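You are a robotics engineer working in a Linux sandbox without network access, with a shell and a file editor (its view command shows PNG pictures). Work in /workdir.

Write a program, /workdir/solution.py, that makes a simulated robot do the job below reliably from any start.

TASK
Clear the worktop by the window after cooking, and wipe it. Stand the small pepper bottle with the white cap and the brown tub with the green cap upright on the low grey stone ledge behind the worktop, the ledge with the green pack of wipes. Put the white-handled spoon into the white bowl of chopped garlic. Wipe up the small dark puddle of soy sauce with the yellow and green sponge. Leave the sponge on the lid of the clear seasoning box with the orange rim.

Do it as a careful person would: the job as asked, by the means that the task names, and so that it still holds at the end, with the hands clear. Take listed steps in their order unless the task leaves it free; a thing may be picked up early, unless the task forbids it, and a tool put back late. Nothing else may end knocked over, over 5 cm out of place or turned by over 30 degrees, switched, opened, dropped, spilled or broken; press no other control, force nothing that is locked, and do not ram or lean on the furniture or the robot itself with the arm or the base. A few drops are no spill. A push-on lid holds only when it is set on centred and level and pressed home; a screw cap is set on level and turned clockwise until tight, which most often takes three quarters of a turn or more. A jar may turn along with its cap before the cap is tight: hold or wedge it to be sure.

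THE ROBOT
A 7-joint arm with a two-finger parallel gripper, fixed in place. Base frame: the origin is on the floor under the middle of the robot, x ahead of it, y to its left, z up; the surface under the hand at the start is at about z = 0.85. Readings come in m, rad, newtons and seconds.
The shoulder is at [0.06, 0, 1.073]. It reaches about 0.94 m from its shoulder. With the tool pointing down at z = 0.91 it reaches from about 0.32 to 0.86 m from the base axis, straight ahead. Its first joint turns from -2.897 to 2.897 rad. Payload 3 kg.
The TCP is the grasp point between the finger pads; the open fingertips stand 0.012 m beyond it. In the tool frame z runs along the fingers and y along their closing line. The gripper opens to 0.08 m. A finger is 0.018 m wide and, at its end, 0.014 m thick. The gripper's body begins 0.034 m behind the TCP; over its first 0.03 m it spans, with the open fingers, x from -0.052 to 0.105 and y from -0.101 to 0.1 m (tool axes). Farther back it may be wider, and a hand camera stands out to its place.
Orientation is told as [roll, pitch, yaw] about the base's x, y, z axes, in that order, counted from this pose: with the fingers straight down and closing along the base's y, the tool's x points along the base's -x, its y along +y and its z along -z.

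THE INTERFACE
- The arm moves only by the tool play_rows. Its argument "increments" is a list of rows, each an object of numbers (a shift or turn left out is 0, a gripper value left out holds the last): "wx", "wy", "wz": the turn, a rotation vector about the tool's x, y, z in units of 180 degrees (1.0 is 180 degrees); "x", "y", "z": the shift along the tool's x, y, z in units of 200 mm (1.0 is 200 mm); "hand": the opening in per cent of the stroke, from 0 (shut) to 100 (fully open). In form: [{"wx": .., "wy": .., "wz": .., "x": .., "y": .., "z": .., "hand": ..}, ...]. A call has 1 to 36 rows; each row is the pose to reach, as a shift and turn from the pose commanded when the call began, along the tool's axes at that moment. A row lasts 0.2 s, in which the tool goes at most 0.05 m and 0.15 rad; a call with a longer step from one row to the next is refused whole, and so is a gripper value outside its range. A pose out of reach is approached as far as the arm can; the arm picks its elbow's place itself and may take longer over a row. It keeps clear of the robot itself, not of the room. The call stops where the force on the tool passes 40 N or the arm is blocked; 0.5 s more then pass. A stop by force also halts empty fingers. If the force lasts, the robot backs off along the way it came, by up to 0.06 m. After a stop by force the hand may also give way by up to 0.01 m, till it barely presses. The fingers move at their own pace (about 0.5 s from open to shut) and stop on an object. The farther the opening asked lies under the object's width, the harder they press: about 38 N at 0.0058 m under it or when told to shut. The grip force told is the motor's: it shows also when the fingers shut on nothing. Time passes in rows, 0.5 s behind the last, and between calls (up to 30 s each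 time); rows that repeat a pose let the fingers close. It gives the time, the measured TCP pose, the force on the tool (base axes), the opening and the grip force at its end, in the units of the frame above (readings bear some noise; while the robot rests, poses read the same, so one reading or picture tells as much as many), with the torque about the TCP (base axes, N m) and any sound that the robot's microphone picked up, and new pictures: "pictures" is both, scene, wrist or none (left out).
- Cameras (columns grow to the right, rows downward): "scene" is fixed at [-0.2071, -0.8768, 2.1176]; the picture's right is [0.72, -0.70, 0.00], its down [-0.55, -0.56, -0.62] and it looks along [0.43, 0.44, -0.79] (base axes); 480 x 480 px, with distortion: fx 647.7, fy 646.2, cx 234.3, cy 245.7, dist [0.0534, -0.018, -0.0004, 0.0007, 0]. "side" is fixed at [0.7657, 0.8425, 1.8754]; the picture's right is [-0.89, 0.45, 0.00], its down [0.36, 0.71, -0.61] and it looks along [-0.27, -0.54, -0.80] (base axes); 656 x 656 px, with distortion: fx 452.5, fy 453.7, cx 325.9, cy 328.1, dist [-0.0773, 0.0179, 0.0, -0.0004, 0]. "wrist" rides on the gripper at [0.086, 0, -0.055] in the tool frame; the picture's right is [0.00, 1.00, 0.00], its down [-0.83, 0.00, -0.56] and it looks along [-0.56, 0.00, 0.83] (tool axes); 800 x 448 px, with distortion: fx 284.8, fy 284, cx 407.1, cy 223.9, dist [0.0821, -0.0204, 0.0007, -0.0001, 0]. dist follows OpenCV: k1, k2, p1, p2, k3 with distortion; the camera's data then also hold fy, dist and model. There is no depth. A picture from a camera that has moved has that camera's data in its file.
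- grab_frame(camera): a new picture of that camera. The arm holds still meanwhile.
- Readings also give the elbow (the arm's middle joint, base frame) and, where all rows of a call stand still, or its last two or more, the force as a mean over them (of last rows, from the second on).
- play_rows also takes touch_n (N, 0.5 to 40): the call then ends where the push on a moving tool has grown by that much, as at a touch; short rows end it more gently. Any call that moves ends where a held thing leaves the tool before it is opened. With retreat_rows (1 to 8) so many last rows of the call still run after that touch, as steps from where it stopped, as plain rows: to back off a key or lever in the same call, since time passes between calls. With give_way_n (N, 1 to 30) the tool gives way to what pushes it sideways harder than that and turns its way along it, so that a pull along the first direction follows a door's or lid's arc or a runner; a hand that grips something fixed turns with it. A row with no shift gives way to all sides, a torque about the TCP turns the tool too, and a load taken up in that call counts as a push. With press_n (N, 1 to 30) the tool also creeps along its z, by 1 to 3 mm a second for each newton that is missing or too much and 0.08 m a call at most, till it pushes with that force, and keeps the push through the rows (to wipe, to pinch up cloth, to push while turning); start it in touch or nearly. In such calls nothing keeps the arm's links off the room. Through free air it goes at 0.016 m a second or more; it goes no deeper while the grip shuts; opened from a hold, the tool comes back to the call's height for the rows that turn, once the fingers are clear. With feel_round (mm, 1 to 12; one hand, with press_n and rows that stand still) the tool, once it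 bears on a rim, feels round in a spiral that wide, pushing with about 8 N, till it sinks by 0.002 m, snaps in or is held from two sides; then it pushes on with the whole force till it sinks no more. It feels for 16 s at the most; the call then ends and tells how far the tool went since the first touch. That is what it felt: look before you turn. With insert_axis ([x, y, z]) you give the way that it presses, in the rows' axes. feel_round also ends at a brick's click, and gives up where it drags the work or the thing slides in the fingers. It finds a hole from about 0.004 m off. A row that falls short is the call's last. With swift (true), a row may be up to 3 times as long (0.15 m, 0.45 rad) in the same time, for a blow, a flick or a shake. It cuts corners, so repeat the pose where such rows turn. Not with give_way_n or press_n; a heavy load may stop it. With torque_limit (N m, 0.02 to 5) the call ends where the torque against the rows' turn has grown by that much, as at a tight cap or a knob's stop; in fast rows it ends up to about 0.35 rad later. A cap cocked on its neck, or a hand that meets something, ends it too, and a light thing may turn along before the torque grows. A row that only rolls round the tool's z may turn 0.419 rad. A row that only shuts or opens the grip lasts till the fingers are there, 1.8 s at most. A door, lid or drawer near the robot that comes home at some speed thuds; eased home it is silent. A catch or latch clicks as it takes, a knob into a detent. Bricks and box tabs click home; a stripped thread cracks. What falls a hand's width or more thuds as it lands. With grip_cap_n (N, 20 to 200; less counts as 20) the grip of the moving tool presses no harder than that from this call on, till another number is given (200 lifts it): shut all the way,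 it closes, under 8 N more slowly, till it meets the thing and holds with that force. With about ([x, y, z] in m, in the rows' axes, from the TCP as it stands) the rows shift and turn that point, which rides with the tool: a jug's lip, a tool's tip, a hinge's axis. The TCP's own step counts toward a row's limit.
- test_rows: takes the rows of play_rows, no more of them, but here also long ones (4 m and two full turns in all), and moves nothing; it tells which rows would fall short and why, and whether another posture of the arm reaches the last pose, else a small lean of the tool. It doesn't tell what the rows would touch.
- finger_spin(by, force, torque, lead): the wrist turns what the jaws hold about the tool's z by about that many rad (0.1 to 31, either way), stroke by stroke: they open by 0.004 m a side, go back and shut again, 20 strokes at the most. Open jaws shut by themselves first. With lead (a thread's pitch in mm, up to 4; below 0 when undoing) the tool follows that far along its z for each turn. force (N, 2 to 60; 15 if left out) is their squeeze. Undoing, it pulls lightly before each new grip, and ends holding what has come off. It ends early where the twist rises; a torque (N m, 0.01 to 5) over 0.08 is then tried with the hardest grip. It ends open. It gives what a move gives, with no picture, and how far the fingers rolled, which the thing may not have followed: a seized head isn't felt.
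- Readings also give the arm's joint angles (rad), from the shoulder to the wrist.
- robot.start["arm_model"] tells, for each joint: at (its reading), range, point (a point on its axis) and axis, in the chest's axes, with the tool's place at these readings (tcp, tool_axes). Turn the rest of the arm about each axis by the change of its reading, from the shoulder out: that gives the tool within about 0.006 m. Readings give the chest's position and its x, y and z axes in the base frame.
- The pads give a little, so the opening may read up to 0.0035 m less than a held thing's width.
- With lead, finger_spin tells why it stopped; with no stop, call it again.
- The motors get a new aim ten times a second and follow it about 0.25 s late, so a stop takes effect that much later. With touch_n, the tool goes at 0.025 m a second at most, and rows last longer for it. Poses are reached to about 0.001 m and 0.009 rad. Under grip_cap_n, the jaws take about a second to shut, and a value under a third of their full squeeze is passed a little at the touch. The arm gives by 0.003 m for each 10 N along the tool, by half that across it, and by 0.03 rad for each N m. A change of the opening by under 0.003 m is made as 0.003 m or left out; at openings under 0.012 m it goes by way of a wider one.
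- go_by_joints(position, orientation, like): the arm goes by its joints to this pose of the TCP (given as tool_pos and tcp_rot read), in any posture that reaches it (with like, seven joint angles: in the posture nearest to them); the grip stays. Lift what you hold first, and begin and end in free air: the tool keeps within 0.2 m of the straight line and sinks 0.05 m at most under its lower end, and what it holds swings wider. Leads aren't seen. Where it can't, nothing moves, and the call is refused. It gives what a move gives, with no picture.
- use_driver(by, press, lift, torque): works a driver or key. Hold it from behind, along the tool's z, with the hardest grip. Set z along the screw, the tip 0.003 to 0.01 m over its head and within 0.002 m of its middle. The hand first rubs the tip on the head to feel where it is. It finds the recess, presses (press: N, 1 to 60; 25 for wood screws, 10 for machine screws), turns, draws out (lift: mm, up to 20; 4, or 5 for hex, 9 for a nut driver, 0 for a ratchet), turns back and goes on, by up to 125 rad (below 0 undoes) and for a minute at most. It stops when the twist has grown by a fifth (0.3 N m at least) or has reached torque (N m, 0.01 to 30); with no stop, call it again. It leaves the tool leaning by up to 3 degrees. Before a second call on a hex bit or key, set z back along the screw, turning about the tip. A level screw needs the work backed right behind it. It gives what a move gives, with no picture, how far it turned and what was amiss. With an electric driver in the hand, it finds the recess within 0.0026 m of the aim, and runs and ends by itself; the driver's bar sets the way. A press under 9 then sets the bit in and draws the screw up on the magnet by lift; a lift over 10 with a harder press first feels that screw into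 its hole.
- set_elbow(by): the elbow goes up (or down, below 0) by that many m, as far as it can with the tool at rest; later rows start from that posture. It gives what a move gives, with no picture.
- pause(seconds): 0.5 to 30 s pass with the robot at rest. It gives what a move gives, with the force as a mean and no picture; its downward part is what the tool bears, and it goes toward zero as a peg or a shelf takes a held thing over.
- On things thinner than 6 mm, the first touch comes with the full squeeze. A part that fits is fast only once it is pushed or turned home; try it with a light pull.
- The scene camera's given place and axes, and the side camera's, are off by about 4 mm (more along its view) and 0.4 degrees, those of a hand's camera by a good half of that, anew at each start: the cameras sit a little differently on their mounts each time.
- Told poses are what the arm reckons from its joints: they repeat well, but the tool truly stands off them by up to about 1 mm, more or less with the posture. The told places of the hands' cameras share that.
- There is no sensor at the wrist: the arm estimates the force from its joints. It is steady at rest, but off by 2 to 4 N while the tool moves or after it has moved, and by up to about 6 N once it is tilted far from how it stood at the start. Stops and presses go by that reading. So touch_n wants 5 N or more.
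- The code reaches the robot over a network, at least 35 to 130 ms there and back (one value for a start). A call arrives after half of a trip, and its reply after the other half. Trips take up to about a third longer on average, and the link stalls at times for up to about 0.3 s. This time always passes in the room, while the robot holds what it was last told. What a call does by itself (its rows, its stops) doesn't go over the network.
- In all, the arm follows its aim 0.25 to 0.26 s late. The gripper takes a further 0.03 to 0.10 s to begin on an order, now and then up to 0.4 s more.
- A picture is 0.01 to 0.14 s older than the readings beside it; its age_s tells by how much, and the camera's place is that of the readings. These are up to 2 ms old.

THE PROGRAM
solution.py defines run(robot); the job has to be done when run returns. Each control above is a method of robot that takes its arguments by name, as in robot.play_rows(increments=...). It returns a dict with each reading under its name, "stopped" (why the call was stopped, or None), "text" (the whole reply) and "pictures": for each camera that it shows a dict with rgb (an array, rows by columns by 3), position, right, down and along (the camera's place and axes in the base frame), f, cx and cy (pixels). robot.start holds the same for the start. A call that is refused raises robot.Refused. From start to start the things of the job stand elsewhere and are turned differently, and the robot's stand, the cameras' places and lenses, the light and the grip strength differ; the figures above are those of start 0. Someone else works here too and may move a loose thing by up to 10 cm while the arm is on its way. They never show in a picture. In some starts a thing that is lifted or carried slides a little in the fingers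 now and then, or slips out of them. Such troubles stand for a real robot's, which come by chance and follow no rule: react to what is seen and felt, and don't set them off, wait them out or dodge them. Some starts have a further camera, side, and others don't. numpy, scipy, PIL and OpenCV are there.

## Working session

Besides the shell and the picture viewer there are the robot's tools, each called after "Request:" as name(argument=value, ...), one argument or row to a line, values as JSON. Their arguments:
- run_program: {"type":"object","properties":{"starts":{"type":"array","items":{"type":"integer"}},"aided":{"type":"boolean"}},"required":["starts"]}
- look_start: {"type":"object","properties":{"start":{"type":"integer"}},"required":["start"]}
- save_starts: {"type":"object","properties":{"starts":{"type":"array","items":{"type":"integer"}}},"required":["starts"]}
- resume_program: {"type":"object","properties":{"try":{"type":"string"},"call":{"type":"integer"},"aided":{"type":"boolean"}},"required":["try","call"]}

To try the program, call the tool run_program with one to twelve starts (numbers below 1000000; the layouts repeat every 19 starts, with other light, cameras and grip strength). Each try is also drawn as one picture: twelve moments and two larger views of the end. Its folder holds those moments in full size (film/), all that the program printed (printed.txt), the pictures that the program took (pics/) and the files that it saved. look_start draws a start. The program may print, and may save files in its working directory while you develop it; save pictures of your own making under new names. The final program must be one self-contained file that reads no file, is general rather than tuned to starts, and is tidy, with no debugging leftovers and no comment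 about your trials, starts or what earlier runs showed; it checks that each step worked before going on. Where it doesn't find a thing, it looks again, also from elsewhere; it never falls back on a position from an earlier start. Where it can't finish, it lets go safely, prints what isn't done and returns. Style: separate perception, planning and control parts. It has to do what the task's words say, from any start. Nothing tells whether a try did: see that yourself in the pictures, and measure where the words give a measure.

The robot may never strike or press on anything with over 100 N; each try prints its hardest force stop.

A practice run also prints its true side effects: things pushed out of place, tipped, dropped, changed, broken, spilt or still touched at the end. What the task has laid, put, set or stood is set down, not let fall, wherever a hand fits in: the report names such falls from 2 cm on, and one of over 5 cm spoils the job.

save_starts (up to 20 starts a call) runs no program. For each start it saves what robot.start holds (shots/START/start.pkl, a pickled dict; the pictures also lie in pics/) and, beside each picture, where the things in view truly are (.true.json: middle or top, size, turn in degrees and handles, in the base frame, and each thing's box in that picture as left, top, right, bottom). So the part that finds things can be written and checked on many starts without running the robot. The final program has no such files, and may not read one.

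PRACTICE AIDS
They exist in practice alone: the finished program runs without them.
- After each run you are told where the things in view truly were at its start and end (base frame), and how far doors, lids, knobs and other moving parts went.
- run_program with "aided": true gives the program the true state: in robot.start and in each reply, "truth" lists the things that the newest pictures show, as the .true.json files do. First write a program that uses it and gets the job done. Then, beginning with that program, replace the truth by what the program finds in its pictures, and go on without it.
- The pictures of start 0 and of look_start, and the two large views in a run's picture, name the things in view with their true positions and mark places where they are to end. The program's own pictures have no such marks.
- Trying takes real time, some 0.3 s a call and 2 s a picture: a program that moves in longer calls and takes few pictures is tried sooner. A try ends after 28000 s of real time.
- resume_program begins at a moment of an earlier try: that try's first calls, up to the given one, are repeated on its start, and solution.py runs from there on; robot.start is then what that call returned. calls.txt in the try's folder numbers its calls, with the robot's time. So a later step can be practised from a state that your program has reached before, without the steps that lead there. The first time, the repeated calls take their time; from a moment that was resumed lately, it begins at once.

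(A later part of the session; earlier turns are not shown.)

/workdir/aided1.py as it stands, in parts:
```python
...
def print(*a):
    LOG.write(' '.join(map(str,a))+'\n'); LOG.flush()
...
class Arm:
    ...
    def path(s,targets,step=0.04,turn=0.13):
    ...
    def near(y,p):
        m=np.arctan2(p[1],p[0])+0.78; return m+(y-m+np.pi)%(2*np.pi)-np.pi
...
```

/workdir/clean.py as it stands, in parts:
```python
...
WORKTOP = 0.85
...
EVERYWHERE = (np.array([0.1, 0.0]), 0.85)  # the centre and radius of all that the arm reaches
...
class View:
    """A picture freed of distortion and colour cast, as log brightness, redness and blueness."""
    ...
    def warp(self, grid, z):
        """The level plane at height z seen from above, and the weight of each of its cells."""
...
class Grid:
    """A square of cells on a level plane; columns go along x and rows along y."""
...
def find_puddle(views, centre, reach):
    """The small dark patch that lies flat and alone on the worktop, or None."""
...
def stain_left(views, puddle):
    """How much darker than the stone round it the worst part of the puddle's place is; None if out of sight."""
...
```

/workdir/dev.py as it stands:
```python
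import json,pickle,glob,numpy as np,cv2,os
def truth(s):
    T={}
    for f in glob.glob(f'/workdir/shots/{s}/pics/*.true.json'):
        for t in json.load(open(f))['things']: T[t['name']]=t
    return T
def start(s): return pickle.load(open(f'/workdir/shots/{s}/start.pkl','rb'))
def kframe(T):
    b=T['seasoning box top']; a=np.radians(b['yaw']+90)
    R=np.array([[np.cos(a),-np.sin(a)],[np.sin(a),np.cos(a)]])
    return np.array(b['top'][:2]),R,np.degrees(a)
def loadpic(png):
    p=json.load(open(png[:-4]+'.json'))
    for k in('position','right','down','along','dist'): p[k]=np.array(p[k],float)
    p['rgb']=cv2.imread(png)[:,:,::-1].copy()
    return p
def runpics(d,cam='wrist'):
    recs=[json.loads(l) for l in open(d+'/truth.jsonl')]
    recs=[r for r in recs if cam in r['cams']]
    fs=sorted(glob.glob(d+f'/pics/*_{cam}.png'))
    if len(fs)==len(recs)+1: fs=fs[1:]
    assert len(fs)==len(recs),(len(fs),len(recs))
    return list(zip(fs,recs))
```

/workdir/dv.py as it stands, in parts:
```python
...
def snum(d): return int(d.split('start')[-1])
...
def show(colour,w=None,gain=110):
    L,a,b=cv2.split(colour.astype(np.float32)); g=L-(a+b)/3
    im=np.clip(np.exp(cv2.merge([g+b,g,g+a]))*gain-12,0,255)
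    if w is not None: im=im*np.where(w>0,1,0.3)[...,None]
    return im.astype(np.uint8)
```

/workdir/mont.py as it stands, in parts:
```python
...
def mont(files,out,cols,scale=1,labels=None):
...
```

View /workdir/runs/024_start74/film.png

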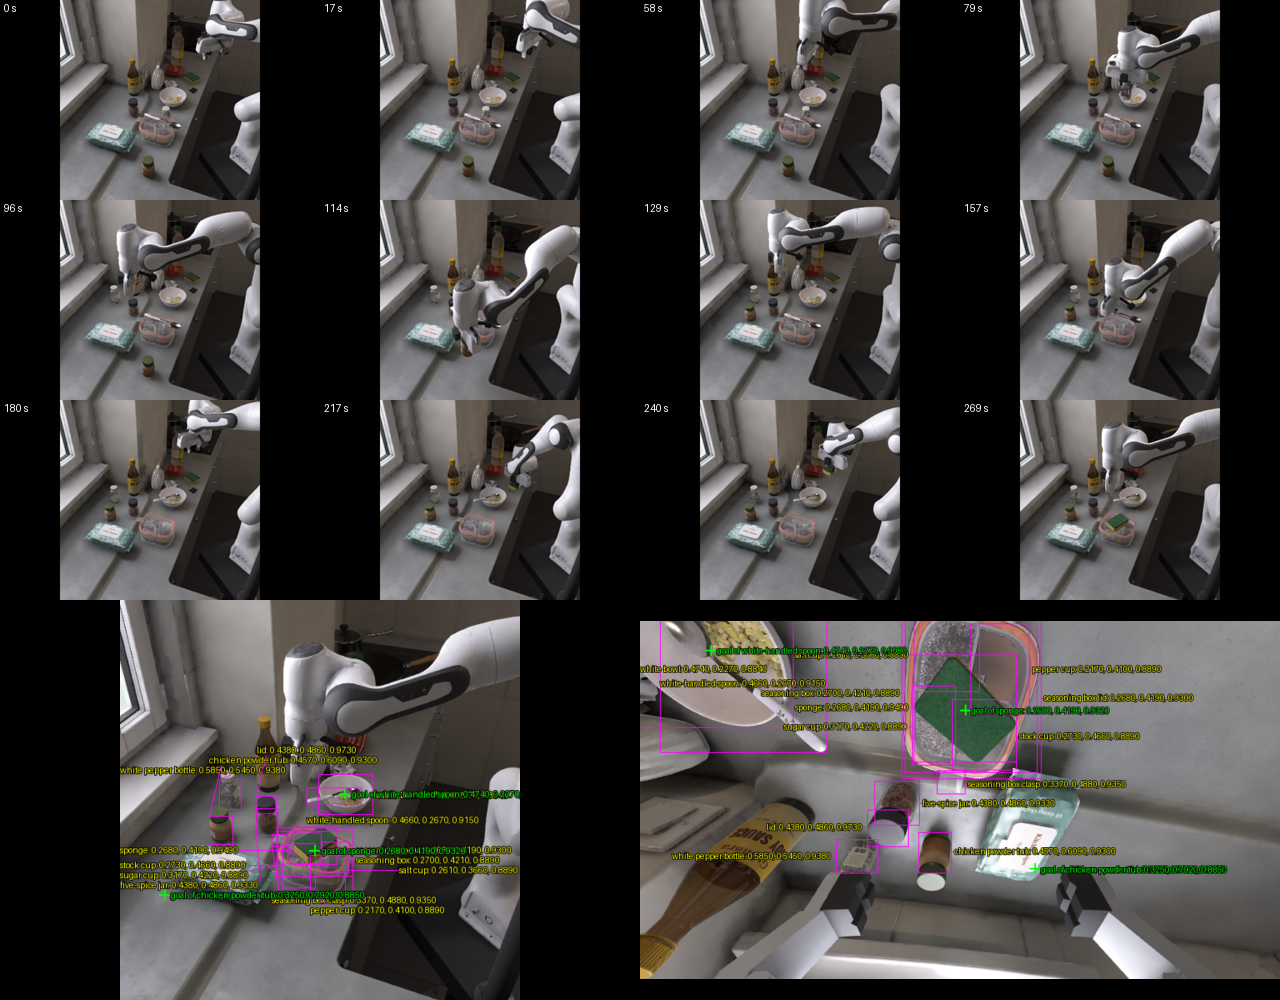

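```bash
cd /workdir && sed -n 330,780p solution.py
```

```text
        mean = best.mean(axis=0)
    return Sighting(mean[:3], mean[3], spoon_scores(views, mean[None], 0.0015)[0], mean[4])


def fits_on_level(views, shape, centre, reach, z):
    """A few poses of the shape with its top near height z: matched roughly, then fitted closely."""
    if shape is SPOON:
        matches = best_matches(views, shape, z, centre, reach, 0.002, np.arange(48) * np.pi / 24, count=2, arcs=2)
        flipped = [replace(m, point=m.place([2 * HANDLE[:, 0].mean(), 0]), yaw=m.yaw + np.pi) for m in matches]
        return [fit_spoon(views, replace(match, pitch=0.1)) for match in matches + flipped]
    yaws = np.arange(0, shape.period, np.pi / 18) if shape.period else np.zeros(1)
    spread = np.radians(np.arange(-7.5, 8, 1.5)) if shape.period else np.zeros(1)
    cell = min(0.003, np.ptp(shape.border, axis=0).min() / 20)
    return [fine for rough in best_matches(views, shape, z, centre, reach, cell, yaws, count=3)
            for fine in best_matches(views, shape, z, rough.xy, 0.008, 0.001, rough.yaw + spread, arcs=5)]


def best_fit(fits, shape):
    return max((fit for fit in fits if fit.score >= shape.least_score), key=lambda fit: fit.score, default=None)


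def find(views, shape, centre, reach):
    """The thing of this shape within reach of the centre, or None."""
    return best_fit([fit for level in shape.levels
                     for fit in fits_on_level(views, shape, centre, reach, level + shape.height)], shape)


def find_again(views, shape, expected, reach=0.03):
    """The thing near where it is expected, or None."""
    fits = ([fit_spoon(views, expected)] if shape is SPOON
            else fits_on_level(views, shape, expected.xy, reach, expected.point[2]))
    return best_fit([fit for fit in fits if np.linalg.norm(fit.point - expected.point) <= reach], shape)


@dataclass(frozen=True)
class Ledge:
    edge: np.ndarray  # the point of its front edge that lies nearest to the wipes
    yaw: float        # of the way from that edge onto the ledge


@dataclass(frozen=True)
class Puddle:
    xy: np.ndarray
    cells: np.ndarray


def mosaic(views, grid, z):
    """The mean colour of a level plane over the views, and where it is in sight."""
    colours, weights = zip(*(view.warp(grid, z) for view in views))
    weight = sum(weights)
    return sum(c * w[..., None] for c, w in zip(colours, weights)) / (weight[..., None] + 1e-6), weight > 0.05


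def find_ledge(views, wipes):
    """The ledge that the wipes lie on, by the long dark band that its shaded front makes."""
    grid = Grid(wipes.xy, 0.5, 0.003)
    colour, seen = mosaic(views, grid, LEDGE)
    light = np.where(seen, colour[..., 0], np.nan)
    depths = np.arange(-0.26, 0.1, 0.004)
    lines = np.stack(np.meshgrid(depths, np.arange(-0.4, 0.4, 0.005)), -1)
    best, ledge = 0.25, None
    for yaw in bearing(wipes.xy) + np.radians(np.arange(-75, 75)):
        strip = ndimage.map_coordinates(light, grid.index(wipes.xy + turned(lines, yaw)), order=1, cval=np.nan)
        band = np.minimum(strip[:, :-18], strip[:, 18:]) - strip[:, 12:-6]
        share = np.nan_to_num(ramp(band, 0.05, 0.45) * (band < 0.9)).mean(axis=0)
        if share.max() > best:
            best, ledge = share.max(), Ledge(wipes.xy + (depths[12 + share.argmax()] + 0.012) * heading(yaw), yaw)
    return ledge


def find_puddle(views, centre, reach):
    """The small dark patch that lies flat and alone on the worktop, or None."""
    grid = Grid(centre, reach, 0.002)
    colour, seen = mosaic(views, grid, WORKTOP)
    seen = ndimage.binary_erosion(seen)
    light, red, blue = cv2.split(colour)
    background = cv2.morphologyEx(light, cv2.MORPH_CLOSE, np.ones((45, 45), np.uint8))
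    patches, _ = ndimage.label(ndimage.binary_opening(seen & (light < background - 0.4), iterations=3))
    sharpness = np.hypot(*evidence(views, grid, WORKTOP, [])[:2])
    best, puddle = 0.3, None
    for label in np.nonzero(np.abs(np.bincount(patches.ravel()) * grid.cell ** 2 - 0.0035) < 0.003)[0]:
        away = ndimage.distance_transform_edt(patches != label) * grid.cell
        inside, border, ring = away == 0, away == grid.cell, (away > 0.008) & (away < 0.025)
        stone = np.percentile(light[ring], 10)
        tint = np.hypot(np.median(red[inside]) - 0.1, np.median(blue[inside]))
        score = (sharpness[border].mean() * ramp(stone - np.median(light[inside]), 0.1, 0.6)
                 * ramp(stone, -1.0, -0.6) * ramp(tint, 0.35, 0.2) * seen[away < 0.025].all())
        if score > best:
            cells = grid.place(*np.nonzero(inside))
            best, puddle = score, Puddle(cells.mean(axis=0), cells)
    return puddle


def stain_left(views, puddle):
    """How much darker than the stone round it the worst part of the puddle's place is; None if out of sight."""
    grid = Grid(puddle.xy, 0.08, 0.002)
    colour, seen = mosaic(views, grid, WORKTOP)
    places = grid.place(*np.indices(seen.shape))
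    away = cKDTree(puddle.cells).query(places)[0]
    inside, ring = away < 0.004, seen & (away > 0.008) & (away < 0.025)
    if not seen[inside].all():
        return None
    x, y = np.moveaxis(places - puddle.xy, -1, 0)
    terms = np.stack([np.ones_like(x), x, y, x * x, x * y, y * y], -1)
    stone = terms @ np.linalg.lstsq(terms[ring], colour[..., 0][ring], rcond=None)[0]
    return float(ndimage.gaussian_filter(stone - colour[..., 0], 2.5)[inside].max())


def stereo_points(view, others):
    """Points of the scene in one view, from the depth at which the other views match it best."""
    def texture(source):
        light = cv2.pyrDown(source.colour[..., 0] - 0.5 * source.colour[..., 2])
        return (light - cv2.GaussianBlur(light, (0, 0), 2.5)) * cv2.erode(source.seen, np.ones((9, 9)))[::2, ::2]

    def local(image):
        return cv2.blur(image, (5, 5))

    halve = np.diag([0.5, 0.5, 1.0])
    to_ray = np.linalg.inv(halve @ view.lens @ view.axes)
    own = texture(view)
    own_spread = local(own * own) + 1e-4
    depths = 1 / np.linspace(1 / 0.13, 1 / 0.8, 140)
    first, second = np.zeros((2, len(depths), *own.shape), np.float32)
    for other in others:
        source, to_pixel = texture(other), halve @ other.lens @ other.axes
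        for k, depth in enumerate(depths):
            homography = to_pixel @ (to_ray + np.outer(view.position - other.position, [0, 0, 1 / depth]))
            warped = cv2.warpPerspective(source, homography, own.shape[::-1],
                                         flags=cv2.INTER_LINEAR | cv2.WARP_INVERSE_MAP)
            match = local(own * warped) / np.sqrt(own_spread * (local(warped * warped) + 1e-4))
            second[k] = np.maximum(second[k], np.minimum(first[k], match))
            first[k] = np.maximum(first[k], match)
    match = (first + second) / 2
    layer, best = match.argmax(axis=0), match.max(axis=0)
    rival = np.where(np.abs(np.arange(len(depths))[:, None, None] - layer) > 5, match, 0).max(axis=0)
    rows, columns = np.nonzero((best > 0.75) & (rival < best - 0.12) & (layer > 0) & (layer < len(depths) - 1))
    rays = np.stack([columns, rows, np.ones_like(rows)], -1) @ to_ray.T
    return view.position + rays * depths[layer[rows, columns], None]


def measure_clutter(views):
    """Points on top of whatever stands on the worktop, kept where two views agree on them."""
    clouds = [stereo_points(view, views[max(0, i - 2):i] + views[i + 1:i + 3]) for i, view in enumerate(views)]
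    kept = []
    for i, cloud in enumerate(clouds):
        distances = cKDTree(np.concatenate(clouds[:i] + clouds[i + 1:])).query(cloud, k=4, distance_upper_bound=0.01)[0]
        kept.append(cloud[(distances[:, -1] < 0.006) & (cloud[:, 2] > WORKTOP + 0.02)])
    points = np.unique(np.round(np.concatenate(kept) / 0.004), axis=0) * 0.004
    points = points[cKDTree(points).query_ball_point(points, 0.012, return_length=True) >= 10]
    tree = cKDTree(points)
    _, lumps = connected_components(tree.sparse_distance_matrix(tree, 0.009), directed=False)
    points = points[np.bincount(lumps, minlength=1)[lumps] >= 60][::-1]
    tops = points[np.unique(points[:, :2], axis=0, return_index=True)[1]] - STEREO_NOISE * UP
    tops[tops[:, 2] > WORKTOP + 0.16, 2] = TALLEST  # thin necks of bottles escape the stereo
    return tops[tops[:, 2] > WORKTOP + 0.025]


class Scene:
    """What is known of the kitchen: the things of the job as solids, and all else as points."""

    def __init__(self):
        self.things = {}
        self.last_seen = {}
        self.fallen = set()  # things that slipped out and have not been set down since
        self.clutter = np.zeros((0, 3))
        self.ledge = None
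        self.puddle = None

    def solid(self, shape):
        return self.things[shape].place(np.concatenate([shape.body * share for share in (1, 0.75, 0.5, 0.25)]))

    def note(self, shape, sighting):
        self.things[shape] = sighting
        self.last_seen[shape] = sighting.place(shape.body.mean(axis=0))[:2]
        self.add_clutter(np.zeros((0, 3)))

    def add_clutter(self, points):
        self.clutter = np.vstack([self.clutter, points])
        for shape in self.things:
            solid = self.solid(shape)
            beside = cKDTree(solid[:, :2]).query(self.clutter[:, :2], distance_upper_bound=STEREO_FRINGE)[0]
            above = np.maximum(self.clutter[:, 2] - solid[:, 2].max(), 0)
            self.clutter = self.clutter[np.hypot(beside, above) > STEREO_FRINGE]

    def obstacles(self, near, reach, without=()):
        points = np.concatenate([self.clutter] + [self.solid(shape) for shape in self.things if shape not in without])
        return points[np.linalg.norm(points[:, :2] - near[:2], axis=1) < reach]

    def backwards(self, xy):
        """The way from the front of the worktop to its back."""
        return self.ledge.yaw if self.ledge else bearing(xy)

    def stands_on(self, shape, level):
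        return abs(self.things[shape].point[2] - shape.height - level) < 0.012

    def is_on_ledge(self, shape):
        depth = (self.things[shape].xy - self.ledge.edge) @ heading(self.ledge.yaw)
        return self.stands_on(shape, LEDGE) and depth > 0.04

    def spoon_is_in_bowl(self):
        spoon, bowl = self.things[SPOON], self.things[BOWL]
        middle, scoop = spoon.place([[0.045, 0], SCOOP.mean(axis=0)]) - bowl.point
        return np.linalg.norm(middle[:2]) < 0.062 and np.linalg.norm(scoop[:2]) < 0.06 and scoop[2] < -0.005

    def sponge_is_on_lid(self):
        return self.stands_on(SPONGE, LID) and np.linalg.norm(self.things[SPONGE].xy - self.things[BOX].xy) < 0.03


# ========================================================================================== planning

CRUISE = TALLEST + 0.035   # the empty hand passes over everything at this height
NEAREST = 0.262            # the tool gets no nearer to the shoulder's upright axis
BERTH = 0.285              # and it keeps this far from it where it can
SHOULDER = np.array([0.06, 0.0, 1.073])
WRIST_MIDDLE = 0.78        # the tool's yaw from the arm's bearing with the last joint in mid range
AMPLE = 0.025              # more room than this round the hand is no gain
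FULL_OPENING = 0.08
SPOON_SLOPE = np.radians(19)  # as it lies in the bowl with its handle on the rim
YAWS = np.arange(24) * np.pi / 12


class Setback(Exception):
    """A step cannot go on as planned."""


class Missing(Setback):
    """Something that a step needs is nowhere to be seen."""


@dataclass(frozen=True, eq=False)
class Pose:
    position: np.ndarray
    yaw: float
    pitch: float = 0.0
    roll: float = 0.0

    @property
    def axes(self):
        return tool_axes(self.yaw, self.pitch, self.roll)

    @property
    def swing(self):
        """The way that the arm points."""
        return bearing(self.position - SHOULDER)

    @property
    def twist(self):
        """How far the wrist is turned from the middle of its range."""
        return wrap(self.yaw - self.swing - WRIST_MIDDLE)

    def at(self, z):
        return replace(self, position=at_height(self.position, z))

    def raised(self, by):
        return self.at(self.position[2] + by)


@dataclass(frozen=True)
class Grip:
    """How a thing is held."""
    depth: float    # of the tool's point under the thing's top
    opening: float  # to come and go with
    closing: float
    widths: tuple   # the least and most that the fingers read while they hold it


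GRIPS = {PEPPER: Grip(0.028, FULL_OPENING, 0.0, (0.03, 0.066)),
         TUB: Grip(0.028, FULL_OPENING, 0.0, (0.038, 0.06)),
         SPOON: Grip(-0.007, 0.036, 0.0, (0.006, 0.022)),
         SPONGE: Grip(0.009, FULL_OPENING, 0.037, (0.03, 0.066))}


@dataclass(frozen=True)
class Load:
    """The thing in the hand."""
    shape: Shape
    taken: Sighting
    grasp: Pose

    @property
    def points(self):
        """Its top and bottom outlines in the tool's axes."""
        top = self.taken.place(self.shape.body)
        return (np.vstack([top, top - self.shape.height * UP]) - self.grasp.position) @ self.grasp.axes

    def block(self, slide=0.0):
        low, high = self.points.min(axis=0), self.points.max(axis=0)
        return low[0], high[0], low[1], high[1], high[2] + slide

    def sighting(self, pose):
        """Where it is with the hand at this pose."""
        turn = pose.axes @ self.grasp.axes.T
        tip = turn @ (self.taken.place([1.0, 0.0]) - self.taken.point)
        return Sighting(pose.position + turn @ (self.taken.point - self.grasp.position), bearing(tip), 0.0,
                        -np.arcsin(tip[2]))


def farthest(z):
    """How far from the shoulder's upright axis the tool gets at this height, pointing down."""
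    wrist_height = z + 0.21 - SHOULDER[2]
    return np.sqrt(np.maximum(0.712 ** 2 - wrist_height ** 2, 0)) + 0.088


def radius_of(positions):
    return np.linalg.norm((positions - SHOULDER)[..., :2], axis=-1)


def spare_reach(positions):
    """How far these positions lie inside the ring that the arm reaches."""
    radius = radius_of(positions)
    return np.minimum(radius - NEAREST, farthest(positions[..., 2]) - radius)


def within_reach(positions, needed=BERTH):
    """The positions, moved level to where the arm can get; no nearer to the robot than is needed."""
    radius, z = radius_of(positions), positions[..., 2]
    scale = np.clip(radius, np.clip(needed, NEAREST, BERTH), farthest(z)) / radius
    return at_height(SHOULDER + (positions - SHOULDER) * scale[..., None], z)


def is_reachable(pose):
    return spare_reach(pose.position) > 0


def hand_blocks(opening):
    """The body, camera mount, knuckles and fingers: the span in the tool's x and y, and the z at which each ends."""
    half = opening / 2
    return [(-0.034, 0.034, -0.101, 0.101, -0.034),
            (-0.052, 0.105, -0.03, 0.03, -0.034),
            (-0.012, 0.012, -half - 0.032, half + 0.032, -0.016),
            (-0.009, 0.009, -half - 0.015, half + 0.015, 0.012)]


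def gaps(points, pose, blocks):
    """The distance of each point from the blocks and the way that they came; below 0 inside."""
    x, y, z = ((points - pose.position) @ pose.axes).T
    result = np.full(len(points), 1.0)
    for x_from, x_to, y_from, y_to, z_end in blocks:
        beyond = np.stack([np.maximum(x_from - x, x - x_to), np.maximum(y_from - y, y - y_to), z - z_end])
        result = np.minimum(result, np.linalg.norm(np.maximum(beyond, 0), axis=0) + np.minimum(beyond.max(axis=0), 0))
    return result


def clearance(points, pose, blocks):
    return gaps(points, pose, blocks).min(initial=1.0)


def strain(pose):
    """What it costs, in terms of room, to bring the wrist or the reach near the end of its range."""
    return (0.001 * pose.twist ** 2 + 0.1 * max(0.0, abs(pose.twist) - 2.2)
            + 0.2 * max(0.0, 0.04 - spare_reach(pose.position)))


def merit(points, pose, blocks):
    return min(clearance(points, pose, blocks), AMPLE) - strain(pose)


def best_pose(poses, points, blocks, bonus=lambda pose: 0.0):
    """The pose within reach that leaves the most room between the blocks and the points."""
    pose = max(filter(is_reachable, poses), key=lambda pose: merit(points, pose, blocks) + bonus(pose), default=None)
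    if pose is None or clearance(points, pose, blocks) < -0.006:
        raise Setback("there is no room for the hand within reach")
    return pose


def keeps_yaw(pose, yaw):
    return yaw is not None and abs(wrap(pose.yaw - yaw)) < 0.13


def route(start, goal, step):
    """Poses one step apart on the straight way, bent where it would pass too near the robot or out of reach."""
    shares = np.linspace(0, 1, 200)
    line = start.position + np.outer(shares, goal.position - start.position)
    line[1:] = within_reach(line[1:], radius_of(line[[0, -1]]).min())
    angles = np.array([start.yaw, start.pitch, start.roll])
    turns = np.array([goal.swing + goal.twist - start.swing - start.twist,
                      goal.pitch - start.pitch, goal.roll - start.roll])
    effort = np.maximum(np.linalg.norm(np.diff(line, axis=0), axis=1) / step, np.linalg.norm(turns) / 0.12 / 199)
    effort = np.r_[0, np.cumsum(effort + 1e-9)]
    stops = np.interp(np.linspace(0, effort[-1], int(np.ceil(effort[-1])) + 1)[1:], effort, shares)
    return [Pose(np.array([np.interp(share, shares, axis) for axis in line.T]), *(angles + share * turns))
            for share in stops]


def plan_carrying_height(scene, load, start, goal):
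    """The lowest height at which the hand and its load pass clear of everything on the way."""
    blocks = hand_blocks(GRIPS[load.shape].widths[1]) + [load.block(slide=0.02)]
    z = max(start.position[2], goal.position[2], load.grasp.position[2] + 0.03)
    for pose in [start] + route(start.at(z), goal.at(z), 0.015):
        points = scene.obstacles(pose.position, 0.2)
        while clearance(points, pose.at(z), blocks) < 0.012 and z < CRUISE + 0.12:
            z += 0.01
    return z


def plan_sweep(again):
    """Viewpoints over all the worktop; a further sweep looks from other places and turned aside."""
    radius, z, aside = ((0.33, 1.27, 0.0), (0.34, 1.29, 0.5), (0.33, 1.21, -0.5))[again % 3]
    return [Pose(at_height((radius + 0.05 * (k % 2)) * heading(yaw), z), yaw + aside)
            for k, yaw in enumerate(np.linspace(-1.1, 1.5 - 0.2 * abs(aside), 11))]


def plan_scan(xy, wide):
    """Three viewpoints over a place; the wide ones stand higher and further back."""
    yaw = bearing(xy)
    back, z, aside = (0.11, 1.26, 0.07) if wide else (0.025, CRUISE, 0.05)
    return [Pose(within_reach(at_height(xy + turned(offset, yaw), z)), yaw)
            for offset in ((-back, aside), (0.045 - back, 0), (-back, -aside))]


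def plan_glances(scene, shape, here):
    """Viewpoints from which a thing shows beside what the hand holds, the better ones first."""
    thing = scene.things[shape]
    poses = [Pose(at_height(thing.xy + turned((-0.01, aside), yaw), thing.point[2] + 0.15), yaw)
             for yaw in YAWS[::2] for aside in (-0.09, 0.09)]
    points, blocks = scene.obstacles(thing.xy, 0.3), hand_blocks(FULL_OPENING)
    ahead = heading(scene.backwards(thing.xy))
    poses = [pose for pose in poses if is_reachable(pose) and abs((pose.position[:2] - thing.xy) @ ahead) < 0.045]
    return sorted(poses, key=lambda pose: 0.004 * abs(wrap(pose.yaw - here.yaw)) - merit(points, pose, blocks)
                  + 0.03 * np.linalg.norm(pose.position - here.position))


def plan_spoon_grasp(scene, yaw_now):
    """The fingers go down round the handle as far as they can, and lean along with a spoon that slopes much."""
    spoon = scene.things[SPOON]
    is_steep = abs(spoon.pitch) > 0.28
    level = next((level for level in (LID, LEDGE) if spoon.point[2] > level - 0.004 and not is_steep), WORKTOP)
    costs = {}
    for along, turn, lean in product((0, -0.02, -0.04, 0.012, 0.023), (0, np.pi), (1, 0.7, 0.4) if is_steep else (0,)):
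        point = spoon.place([along, 0])
        z = max(point[2], level + 0.0145)
        pose = Pose(at_height(point, z), spoon.yaw + turn, lean * spoon.pitch * np.cos(turn))
        costs[pose] = 0.3 * abs(along) + 0.0016 * turn + 0.01 * (1 - lean) - 0.003 * keeps_yaw(pose, yaw_now)
    ignored = (SPOON, BOWL, BOX) if level == LID else (SPOON, BOWL)
    points = [scene.obstacles(spoon.xy, 0.25, without=ignored), spoon.place(SCOOP),
              at_height(spoon.xy + circle(0.21), WORKTOP + 0.004)]
    if BOWL in scene.things:
        points.append(scene.things[BOWL].place(BOWL.body))
    return best_pose(costs, np.vstack(points), hand_blocks(GRIPS[SPOON].opening), lambda pose: -costs[pose])


def plan_grasp(scene, shape, yaw_now=None):
    """A grasp from above, turned to where the hand has room."""
    if shape is SPOON:
        return plan_spoon_grasp(scene, yaw_now)
    thing, grip = scene.things[shape], GRIPS[shape]
    yaws = thing.yaw + np.array([0, np.pi]) if shape.period else YAWS
    points = scene.obstacles(thing.xy, 0.2, without=(shape, BOX) if scene.stands_on(shape, LID) else (shape,))
    return best_pose([Pose(thing.point - grip.depth * UP, yaw) for yaw in yaws], points, hand_blocks(grip.opening),
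                     lambda pose: 0.003 * keeps_yaw(pose, yaw_now))
```

```bash
cd /workdir && sed -n 780,1268p solution.py
```

```text
def plan_ledge_spot(scene, shape, keep_free=()):
    """Where to stand a bottle: near, with room round it, and out of the way of the hand poses to keep free."""
    radius, grip = shape.body.max(), GRIPS[shape]
    offsets = np.array(list(product(np.arange(0.075, 0.2, 0.02), np.arange(-0.28, 0.29, 0.02))))
    spots = at_height(scene.ledge.edge + turned(offsets, scene.ledge.yaw), LEDGE + shape.height)
    points = scene.obstacles(scene.ledge.edge, 0.5, without=(shape,))
    points = points[points[:, 2] > LEDGE + 0.018]
    room = cKDTree(points[:, :2]).query(spots[:, :2])[0] - radius
    for pose in keep_free:
        room = np.minimum(room, gaps(spots, pose, hand_blocks(FULL_OPENING)) - radius + 0.02)
    usable = (room > 0.008) & (spare_reach(spots + 0.07 * UP) > 0)
    poses = [Pose(spot - grip.depth * UP, scene.ledge.yaw + turn)
             for spot in spots[usable] for turn in np.arange(-3, 4) * np.pi / 6]
    nearest = cKDTree(spots[:, :2])

    def bonus(pose):
        distance = np.linalg.norm(pose.position[:2] - scene.things[shape].xy)
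        return min(room[nearest.query(pose.position[:2])[1]], 0.035) - 0.03 * distance

    return best_pose(poses, points[points[:, 2] > LEDGE + 0.04], hand_blocks(grip.opening), bonus)


def plan_later_work(scene, shape):
    """The hand poses still to come that a bottle on the ledge must not block."""
    poses = []
    with suppress(Setback):
        if SPOON in scene.things:
            poses.append(plan_grasp(scene, SPOON))
    with suppress(Setback):
        if shape is PEPPER and TUB in scene.things and not scene.is_on_ledge(TUB):
            poses.append(plan_ledge_spot(scene, TUB, poses))
    return poses


def plan_spoon_in_bowl(scene, load):
    """The scoop goes down the far side of the bowl and the handle over the rim, pointing away from the puddle."""
    bowl = scene.things[BOWL]
    flip = wrap(load.grasp.yaw - load.taken.yaw)
    pitch = load.grasp.pitch + (SPOON_SLOPE - load.taken.pitch) * np.sign(np.cos(flip))
    poses = []
    for yaw in YAWS:
        pose = Pose(np.zeros(3), yaw + flip, pitch)
        tip = at_height(bowl.xy + 0.058 * heading(yaw), WORKTOP + 0.03)
        poses.append(replace(pose, position=tip - load.sighting(pose).place([SPOON_TIP, 0])))
    points = scene.obstacles(bowl.xy, 0.3, without=(BOWL,))
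    tree = cKDTree(points)
    away = bearing((scene.puddle.xy if scene.puddle else 2 * bowl.xy) - bowl.xy)

    def bonus(pose):
        spoon = load.sighting(pose)
        return min(tree.query(spoon.place(HANDLE))[0].min(), 0.03) + 0.012 * np.cos(spoon.yaw - away)

    return best_pose(poses, points, hand_blocks(GRIPS[SPOON].opening), bonus)


def plan_spoon_turn(scene, load):
    """The spoon is turned just over where it lay, to go to the bowl low and scoop first."""
    here, goal = load.grasp, plan_spoon_in_bowl(scene, load)
    turn = replace(here, yaw=here.swing + WRIST_MIDDLE + np.clip(goal.twist + goal.swing - here.swing, -2.5, 2.5))
    return turn.at(plan_carrying_height(scene, load, here, turn.raised(0.04)))


def plan_wipe(scene, load):
    """The corners of a path to and fro over the puddle, along the worktop, as long as there is room for."""
    middle = at_height(scene.puddle.xy, WORKTOP + SPONGE.height - GRIPS[SPONGE].depth)
    across = scene.backwards(middle)
    points, blocks = scene.obstacles(middle, 0.3), hand_blocks(0.045) + [load.block()]

    def pose_at(lane, along, yaw):
        return Pose(within_reach(middle + at_height(turned((lane, along), across), 0.0), radius_of(middle)), yaw)

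    def room(along, yaw):
        return min(clearance(points, pose_at(lane, along, yaw), blocks) for lane in (-0.01, 0.01))

    def free_length(sign, yaw):
        lengths = sign * np.arange(0.0, 0.075, 0.01)
        return ([0.0] + list(takewhile(lambda along: room(along, yaw) >= min(0.01, room(0, yaw)), lengths[1:])))[-1]

    yaw = max(across + YAWS, key=lambda yaw: min(room(0, yaw), 0.014) - strain(pose_at(0, 0, yaw))
              + 0.004 * abs(np.sin(yaw - across)) + 0.05 * (free_length(1, yaw) - free_length(-1, yaw)))
    far, near = sorted((free_length(1, yaw), free_length(-1, yaw)), key=abs, reverse=True)
    if abs(far - near) < 0.04 or clearance(points, pose_at(0, 0, yaw), blocks) < -0.006:
        raise Setback("there is no room to wipe")
    passes = zip(2 * (0.0, 0.01, -0.01, 0.0), 4 * ((far, 0.0, near), (near, 0.0, far)))
    return [pose_at(lane, along, yaw) for lane, stops in passes for along in stops]


def plan_sponge_on_lid(scene, yaw_now):
    """The sponge goes onto the middle of the lid, turned no more than it has to be."""
    box = scene.things[BOX]
    position = at_height(box.xy, LID + SPONGE.height - GRIPS[SPONGE].depth)
    return best_pose([Pose(position, yaw) for yaw in YAWS], scene.obstacles(box.xy, 0.2, without=(BOX,)),
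                     hand_blocks(FULL_OPENING), lambda pose: -0.002 * abs(wrap(pose.yaw - yaw_now)))


# =========================================================================================== control

class Arm:
    """Moves, grips and looks, and raises a Setback where the arm is stopped or loses what it holds."""

    def __init__(self, robot):
        self.robot = robot
        self.reading = robot.start
        self.load = None
        self.lost = None  # a load that has slipped out
        self.opening = FULL_OPENING

    @property
    def pose(self):
        return Pose(np.array(self.reading["tool_pos"], float), *self.reading["tcp_rot"][::-1])

    @property
    def z(self):
        return self.reading["tool_pos"][2]

    @property
    def stride(self):
        return 0.025 if self.load else 0.04

    def holds(self, shape):
        least, most = GRIPS[shape].widths
        return least < self.reading["grip_width"] < most and self.reading["grip_force"] > 2.5

    def _check_load(self):
        if self.load and not self.holds(self.load.shape):
            self.lost, self.load = self.load, None
            raise Setback(f"the {self.lost.shape.name} slipped out of the fingers")

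    def _check_stop(self):
        if self.reading["stopped"]:
            raise Setback(f"the arm was stopped: {self.reading['stopped']}")

    def _play(self, poses, **options):
        """Goes through the poses, or as far as it gets before it is stopped."""
        for first in range(0, len(poses), 36):
            here, part = self.pose, poses[first:first + 36]
            rows = [dict(zip(("x", "y", "z", "wx", "wy", "wz"),
                             np.r_[(pose.position - here.position) @ here.axes / 0.2,
                                   Rotation.from_matrix(here.axes.T @ pose.axes).as_rotvec() / np.pi].tolist()))
                    for pose in part]
            try:
                self.reading = self.robot.play_rows(increments=rows, **options)
            except self.robot.Refused as refusal:
                raise Setback(f"a move was refused: {refusal}") from refusal
            self._check_load()
            if self.reading["stopped"]:
                return
            if np.linalg.norm(self.pose.position - part[-1].position) > 0.03:
                raise Setback("the arm fell short")

    def move(self, *goals, step=None, **options):
        poses = [self.pose]
        for goal in goals:
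            poses += route(poses[-1], goal, step or self.stride)
        self._play(poses[1:], **options)
        self._check_stop()

    def cross(self, goal):
        """Goes through free air in short legs, so that the elbow never drifts far to the side."""
        self.unwind()
        poses = route(self.pose, goal, self.stride)
        for leg in np.array_split(poses, -(-len(poses) // 9)):
            self._play(leg)
            self._check_stop()
            self.unwind()

    def lower(self, goal, force, step=0.004):
        """Goes down to the goal gently; tells whether it touched something first."""
        touched_at = None
        for _ in range(5):
            self._play(route(self.pose, goal, step), touch_n=force)
            if not self.reading["stopped"]:
                return False
            if self.z < goal.position[2] + 0.016 or (touched_at is not None and touched_at - self.z < 0.003):
                break
            touched_at = self.z
        return True

    def unwind(self):
        """Brings the arm back into its upright plane, bit by bit, so that the tool hardly stirs."""
        drift_before = np.inf
        while 0.25 < abs(self.reading["joint angles"][2]) < drift_before - 0.1:
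            joints, pose = np.array(self.reading["joint angles"]), self.pose
            drift_before = abs(joints[2])
            upright = [pose.swing, joints[1], 0.0, joints[3], 0.0, joints[5], -WRIST_MIDDLE - pose.twist]
            like = joints + (upright - joints) * min(1.0, 0.45 / drift_before)
            with suppress(self.robot.Refused):
                self.reading = self.robot.go_by_joints(position=self.reading["tool_pos"],
                                                       orientation=self.reading["tcp_rot"], like=like.tolist())
                self._check_load()
                self._check_stop()

    def grip(self, opening):
        for _ in range(2):
            self.reading = self.robot.play_rows(increments=[{"hand": 100 * opening / FULL_OPENING}] * 2)
            if not self.reading["stopped"]:
                break

    def picture(self, camera):
        return View(self.robot.grab_frame(camera=camera)["pictures"][camera])

    def look(self):
        """A view from the hand's camera, without the fingers and what they hold."""
        view, pose = self.picture("wrist"), self.pose
        profile = ((-0.002, 0.013), (0.016, 0.013), (-0.002, -0.014), (0.004, -0.034), (0.034, -0.034))
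        finger = np.array([(x, self.reading["grip_width"] / 2 + y, z) for x in (-0.01, 0.01) for y, z in profile])
        for part in [finger, finger * [1, -1, 1]] + ([self.load.points] if self.load else []):
            view.hide(pose.position + part @ pose.axes.T)
        return view


class Job:
    """The steps of the task. Each looks first, and does nothing if it finds its work done."""

    def __init__(self, robot):
        self.arm = Arm(robot)
        self.scene = Scene()
        self.sweeps = 0

    # ---- getting about

    def travel(self, goal):
        """Goes up, over and down to the goal."""
        arm, here = self.arm, self.arm.pose
        if arm.load:
            z = plan_carrying_height(self.scene, arm.load, here, goal)
        elif np.linalg.norm((goal.position - here.position)[:2]) < 0.02 and abs(wrap(goal.yaw - here.yaw)) < 0.15:
            arm.move(goal)
            return
        else:
            z = max(CRUISE, goal.position[2], here.position[2])
        if z > arm.z + 0.005:
            arm.move(here.at(z))
        arm.cross(goal.at(z))
        if z > goal.position[2] + 0.005:
            arm.move(goal)

    def views_from(self, poses):
        views = []
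        for pose in poses:
            self.travel(pose)
            views.append(self.arm.look())
        return views

    # ---- finding things

    def sweep(self):
        """Looks over the whole worktop and notes whatever is not known yet."""
        scene, poses = self.scene, plan_sweep(self.sweeps)
        if abs(bearing(self.arm.pose.position) - bearing(poses[-1].position)) < 1.3:
            poses.reverse()
        self.sweeps += 1
        views = self.views_from(poses)
        for shape in (BOX, BOWL, PEPPER, TUB, SPONGE, SPOON):
            if shape not in scene.things:
                near_box = shape is SPOON and BOX in scene.things and self.sweeps == 1
                sighting = find(views, shape, *((scene.things[BOX].xy, 0.2) if near_box else EVERYWHERE))
                if sighting:
                    scene.note(shape, sighting)
        if not scene.ledge:
            wipes = find(views, WIPES, *EVERYWHERE)
            scene.ledge = wipes and find_ledge(views, wipes)
        scene.puddle = scene.puddle or find_puddle(views, *EVERYWHERE)
        scene.add_clutter(measure_clutter(views))

    def search(self, name, is_found):
        """Sweeps the worktop again, from other places, until the thing is found."""
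        for sweeps_left in (2, 1, 0):
            if is_found():
                return
            if sweeps_left:
                self.sweep()
        raise Missing(f"the {name} was not found")

    def scan_for(self, shape):
        """Looks closely for a thing round where it was last seen; tells whether it is there."""
        scene = self.scene
        scene.things.pop(shape, None)
        for wide in (False, True) if shape in scene.last_seen else ():
            views = self.views_from(plan_scan(scene.last_seen[shape], wide))
            sighting = find(views, shape, scene.last_seen[shape], 0.25 if wide else 0.17)
            if sighting:
                scene.note(shape, sighting)
                scene.add_clutter(measure_clutter(views))
                return True
        scene.last_seen.pop(shape, None)
        return False

    def locate(self, shape):
        self.search(shape.name, lambda: self.scan_for(shape))

    def confirm(self, shape, reach=0.03, views=None):
        """Tells whether the thing shows where it is thought to be, and notes its place."""
        sighting = find_again(views or [self.arm.look()], shape, self.scene.things[shape], reach)
        if sighting:
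            self.scene.note(shape, sighting)
        return sighting is not None

    def confirm_with_load(self, shape):
        """Checks on the thing that is to take the load: by the fixed camera, and if in doubt from close by."""
        if shape not in self.scene.things:
            raise Setback(f"the {shape.name} has not been seen yet")
        if find_again([self.arm.picture("scene")], shape, self.scene.things[shape], reach=0.025):
            return
        views = []
        for pose in plan_glances(self.scene, shape, self.arm.pose)[:3]:
            views += self.views_from([pose])
            if self.confirm(shape, 0.13, views):
                return
        raise Setback(f"the {shape.name} is not where it was")

    # ---- taking and leaving things

    def come_over(self, shape):
        """Brings the hand over a thing, and follows it if it has been moved meanwhile."""
        scene = self.scene
        for _ in range(4):
            before = scene.things[shape]
            self.travel(plan_grasp(scene, shape).at(before.point[2] + 0.085))
            view = self.arm.look()
            seen = find_again([view], shape, before)
            if seen and np.linalg.norm(seen.xy - before.xy) < 0.015:
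                scene.note(shape, replace(seen, point=view.in_line(seen.point, before.point[2]), pitch=before.pitch))
                return
            self.locate(shape)
        raise Setback(f"the {shape.name} does not show where it was found")

    def take(self, shape):
        """Grips a thing, and makes sure by the opening and the force that it is held."""
        arm, scene, grip = self.arm, self.scene, GRIPS[shape]
        arm.opening = grip.opening
        self.come_over(shape)
        grasp = plan_grasp(scene, shape, arm.pose.yaw)
        arm.grip(grip.opening)
        self.travel(grasp.at(scene.things[shape].point[2] + 0.04))
        arm.lower(grasp, force=8, step=0.01)
        if np.linalg.norm(arm.pose.position - grasp.position) > 0.005:
            raise Setback(f"the fingers did not get round the {shape.name}")
        arm.grip(grip.closing)
        if not arm.holds(shape):
            raise Setback(f"the fingers missed the {shape.name}")
        taken = scene.things.pop(shape)
        arm.load = Load(shape, replace(taken, point=at_height(taken.xy, grasp.position[2] + grip.depth)), grasp)

    def release(self, pose):
        """Opens the fingers, notes the thing as lying under this pose, and lifts the hand off it."""
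        load, self.arm.load = self.arm.load, None
        self.scene.note(load.shape, load.sighting(pose))
        self.scene.fallen.discard(load.shape)
        self.arm.grip(GRIPS[load.shape].opening)
        self.arm.move(self.arm.pose.raised(0.03), step=0.01)
        self.arm.move(pose.raised(0.115))

    def set_down(self, pose):
        """Lowers the load till it stands, which may be early if it has slid in the fingers."""
        name = self.arm.load.shape.name
        self.travel(pose.raised(0.045))
        if not self.arm.lower(pose.raised(-0.012), force=6) or self.arm.z > pose.position[2] + 0.038:
            raise Setback(f"the {name} did not come to rest at the right height")
        self.release(pose)

    def let_go(self):
        """Puts back whatever the hand still holds, or else sets it down on the spot, and lifts the hand clear."""
        arm = self.arm
        with suppress(Setback):
            if arm.load:
                grasp = arm.load.grasp
                self.travel(grasp.raised(0.04))
                arm.lower(grasp.raised(-0.005), force=6)
                self.release(grasp)
        with suppress(Setback):
            if arm.load:
                arm.lower(arm.pose.at(WORKTOP), force=6)
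                self.release(arm.pose)
        if arm.lost:
            self.scene.last_seen[arm.lost.shape] = arm.lost.sighting(arm.pose).xy
            self.scene.fallen.add(arm.lost.shape)
        arm.grip(arm.opening)
        arm.lost = None
        with suppress(Setback):
            arm.move(arm.pose.at(max(arm.z, CRUISE)), step=0.02)

    # ---- the steps

    def survey(self):
        """Lifts the hand clear of everything and takes stock of the kitchen."""
        here = self.arm.pose
        self.arm.move(replace(here, position=at_height(0.36 * heading(bearing(here.position)), 1.26)))
        self.arm.grip(FULL_OPENING)
        self.sweep()

    def stand_on_ledge(self, shape):
        scene = self.scene
        self.search("ledge", lambda: scene.ledge)
        self.locate(shape)
        if scene.is_on_ledge(shape) and shape not in scene.fallen:
            return
        spot = plan_ledge_spot(scene, shape, plan_later_work(scene, shape))
        self.take(shape)
        self.set_down(spot)
        if not (self.confirm(shape) and scene.is_on_ledge(shape)):
            raise Setback(f"the {shape.name} does not show upright on the ledge")

    def put_spoon_in_bowl(self):
        arm, scene = self.arm, self.scene
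        self.locate(BOWL)
        self.locate(SPOON)
        if scene.spoon_is_in_bowl() and SPOON not in scene.fallen:
            return
        self.take(SPOON)
        self.travel(plan_spoon_turn(scene, arm.load))
        self.confirm_with_load(BOWL)
        pose = plan_spoon_in_bowl(scene, arm.load)
        self.travel(pose.raised(0.05))
        arm.lower(pose, force=6)
        if arm.z > pose.position[2] + 0.02:
            raise Setback("the spoon did not go down into the bowl")
        self.release(arm.pose)
        if not (self.confirm(SPOON) and scene.spoon_is_in_bowl()):
            raise Setback("the spoon does not show in the bowl")

    def wipe_puddle(self):
        arm, scene = self.arm, self.scene
        self.search("puddle", lambda: scene.puddle)
        scene.add_clutter(measure_clutter(self.views_from(plan_scan(scene.puddle.xy, wide=False))))
        self.locate(SPONGE)
        self.take(SPONGE)
        for _ in range(4):
            start, *corners = plan_wipe(scene, arm.load)
            self.travel(start.raised(0.035))
            if not arm.lower(start.raised(-0.012), force=5) or arm.z > start.position[2] + 0.02:
                raise Setback("the sponge did not come down on the worktop")
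            arm.move(*[corner.at(arm.z) for corner in corners], step=0.01, press_n=6)
            self.travel(Pose(at_height(scene.puddle.xy + 0.035 * heading(start.yaw), WORKTOP + 0.18), start.yaw))
            stain = stain_left([arm.look()], scene.puddle)
            if stain is not None and stain < CLEAN:
                return
        raise Setback("a stain still shows")

    def leave_sponge_on_lid(self):
        if not self.arm.load:
            self.locate(BOX)
            self.locate(SPONGE)
            if self.scene.sponge_is_on_lid() and SPONGE not in self.scene.fallen:
                return
            self.take(SPONGE)
        self.confirm_with_load(BOX)
        self.set_down(plan_sponge_on_lid(self.scene, self.arm.pose.yaw))
        if not (self.confirm(SPONGE) and self.scene.sponge_is_on_lid()):
            raise Setback("the sponge does not show on the lid")

    def attempt(self, step):
        """Tries a step a few times; returns None once it has worked, or else the last reason why not."""
        reason = None
        for _ in range(5):
            try:
                return step()
            except Setback as setback:
                reason = setback
                self.let_go()
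                if isinstance(reason, Missing):
                    break
        return reason

    def is_still_there(self, shape):
        """Tells by a new look whether a thing has stayed where it was left."""
        with suppress(Setback):
            self.travel(plan_scan(self.scene.last_seen[shape], wide=False)[1])
            return self.confirm(shape, reach=0.015)
        return False


def run(robot):
    job = Job(robot)
    steps = [("stand the pepper bottle on the ledge", PEPPER, lambda: job.stand_on_ledge(PEPPER)),
             ("stand the tub on the ledge", TUB, lambda: job.stand_on_ledge(TUB)),
             ("put the spoon into the bowl", SPOON, job.put_spoon_in_bowl),
             ("wipe up the puddle", None, job.wipe_puddle),
             ("leave the sponge on the lid", SPONGE, job.leave_sponge_on_lid)]
    job.attempt(job.survey)
    reasons = {task: job.attempt(step) for task, _, step in steps}
    for task, shape, step in steps:
        if shape and not reasons[task] and not job.is_still_there(shape):
            reasons[task] = job.attempt(step)
    job.let_go()
    undone = [f"Not done: {task} ({reason})." for task, reason in reasons.items() if reason]
    print("\n".join(undone) or "All done.")
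```

```bash
cd /workdir && cat dv.py | head -60
```

```text
import glob,json,sys,time,os,numpy as np,cv2
from dev import *; from mont import mont
for f in sorted(glob.glob('/workdir/parts/p[0-4]*.py')): exec(compile(open(f).read(),f,'exec'))
R6=[f'runs/006_start{s}' for s in (1,2,3,4,6,7,8,9,10,11)]
R7=[f'runs/007_start{s}' for s in (12,13,14,15,16,17,18,19,21,22,26,29)]
def snum(d): return int(d.split('start')[-1])
def finger_hulls(pos,R,w):
    out=[]
    for s in (-1,1):
        pts=[(x,s*(w/2+y),z) for x in (-0.011,0.012) for y,z in ((-0.002,0.014),(0.017,0.014),(-0.002,-0.014),(0.0,-0.034),(0.036,-0.034))]
        out.append(pos+np.array(pts)@R.T)
    return out
def mkview(f,rec):
    v=View(loadpic(f)); r,p,y=rec['rot']
    for h in finger_hulls(np.array(rec['pos']),tool_axes(y,p,r),rec['w']): v.hide(h)
    v.rec=rec; v.file=f
    return v
def views(d,idx):
    rp=runpics(d); return [mkview(*rp[i]) for i in idx]
def sweep(d): return views(d,range(1,12) if '007' in d else range(1,8))
def tr(rec): return {t['name']:t for t in rec['truth']}
def show(colour,w=None,gain=110):
    L,a,b=cv2.split(colour.astype(np.float32)); g=L-(a+b)/3
    im=np.clip(np.exp(cv2.merge([g+b,g,g+a]))*gain-12,0,255)
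    if w is not None: im=im*np.where(w>0,1,0.3)[...,None]
    return im.astype(np.uint8)
```

```bash
cd /workdir && cat > wipeview2.py <<'E'
import sys,glob
from dv import *
ims=[];lab=[]
for d in sorted(glob.glob(sys.argv[1]+'*'),key=snum):
    fs=sorted(glob.glob(d+'/pics/*_wrist.png'))
    vs=[View(loadpic(f)) for f in fs]
    p=find_puddle(vs[1:12],*EVERYWHERE)
    xy=p.xy; near=[]
    for f,v in zip(fs,vs):
        if np.linalg.norm(v.position[:2]-xy)<0.125 and v.position[2]<1.24:
            c,w=v.warp(Grid(xy,0.1,0.001),WORKTOP)
            if w[70:130,70:130].min()>0: near.append((v.position[2],show(c,w,150),v,f))
    low=[n for n in near if n[0]<1.1]
    print(snum(d),xy.round(3),'before %.3f'%stain_left([near[0][2]],p),'after',[(os.path.basename(n[3]),round(stain_left([n[2]],p),3)) for n in low])
    ims+=[near[0][1],low[-1][1]]; lab+=[snum(d),'after']
mont(ims,'v/wipe.png',6,1,lab)
E
python wipeview2.py runs/024
```

```text
68 [ 0.539 -0.028] before 1.014 after [('182_wrist.png', 0.039)]
69 [ 0.309 -0.255] before 1.008 after [('185_wrist.png', 0.018)]
70 [0.538 0.042] before 1.014 after [('178_wrist.png', 0.028)]
71 [ 0.505 -0.065] before 1.015 after [('190_wrist.png', 0.034)]
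72 [ 0.468 -0.03 ] before 1.024 after [('180_wrist.png', 0.029)]
73 [ 0.362 -0.404] before 0.988 after [('185_wrist.png', 0.045)]
74 [0.542 0.044] before 1.027 after [('176_wrist.png', 0.031)]
75 [ 0.359 -0.406] before 1.014 after [('183_wrist.png', 0.033)]
76 [ 0.364 -0.451] before 0.959 after [('190_wrist.png', 0.016)]
77 [ 0.355 -0.454] before 1.020 after [('190_wrist.png', 0.035)]
78 [ 0.312 -0.349] before 1.008 after [('190_wrist.png', 0.042)]
79 [ 0.361 -0.401] before 0.990 after [('188_wrist.png', 0.024)]
```

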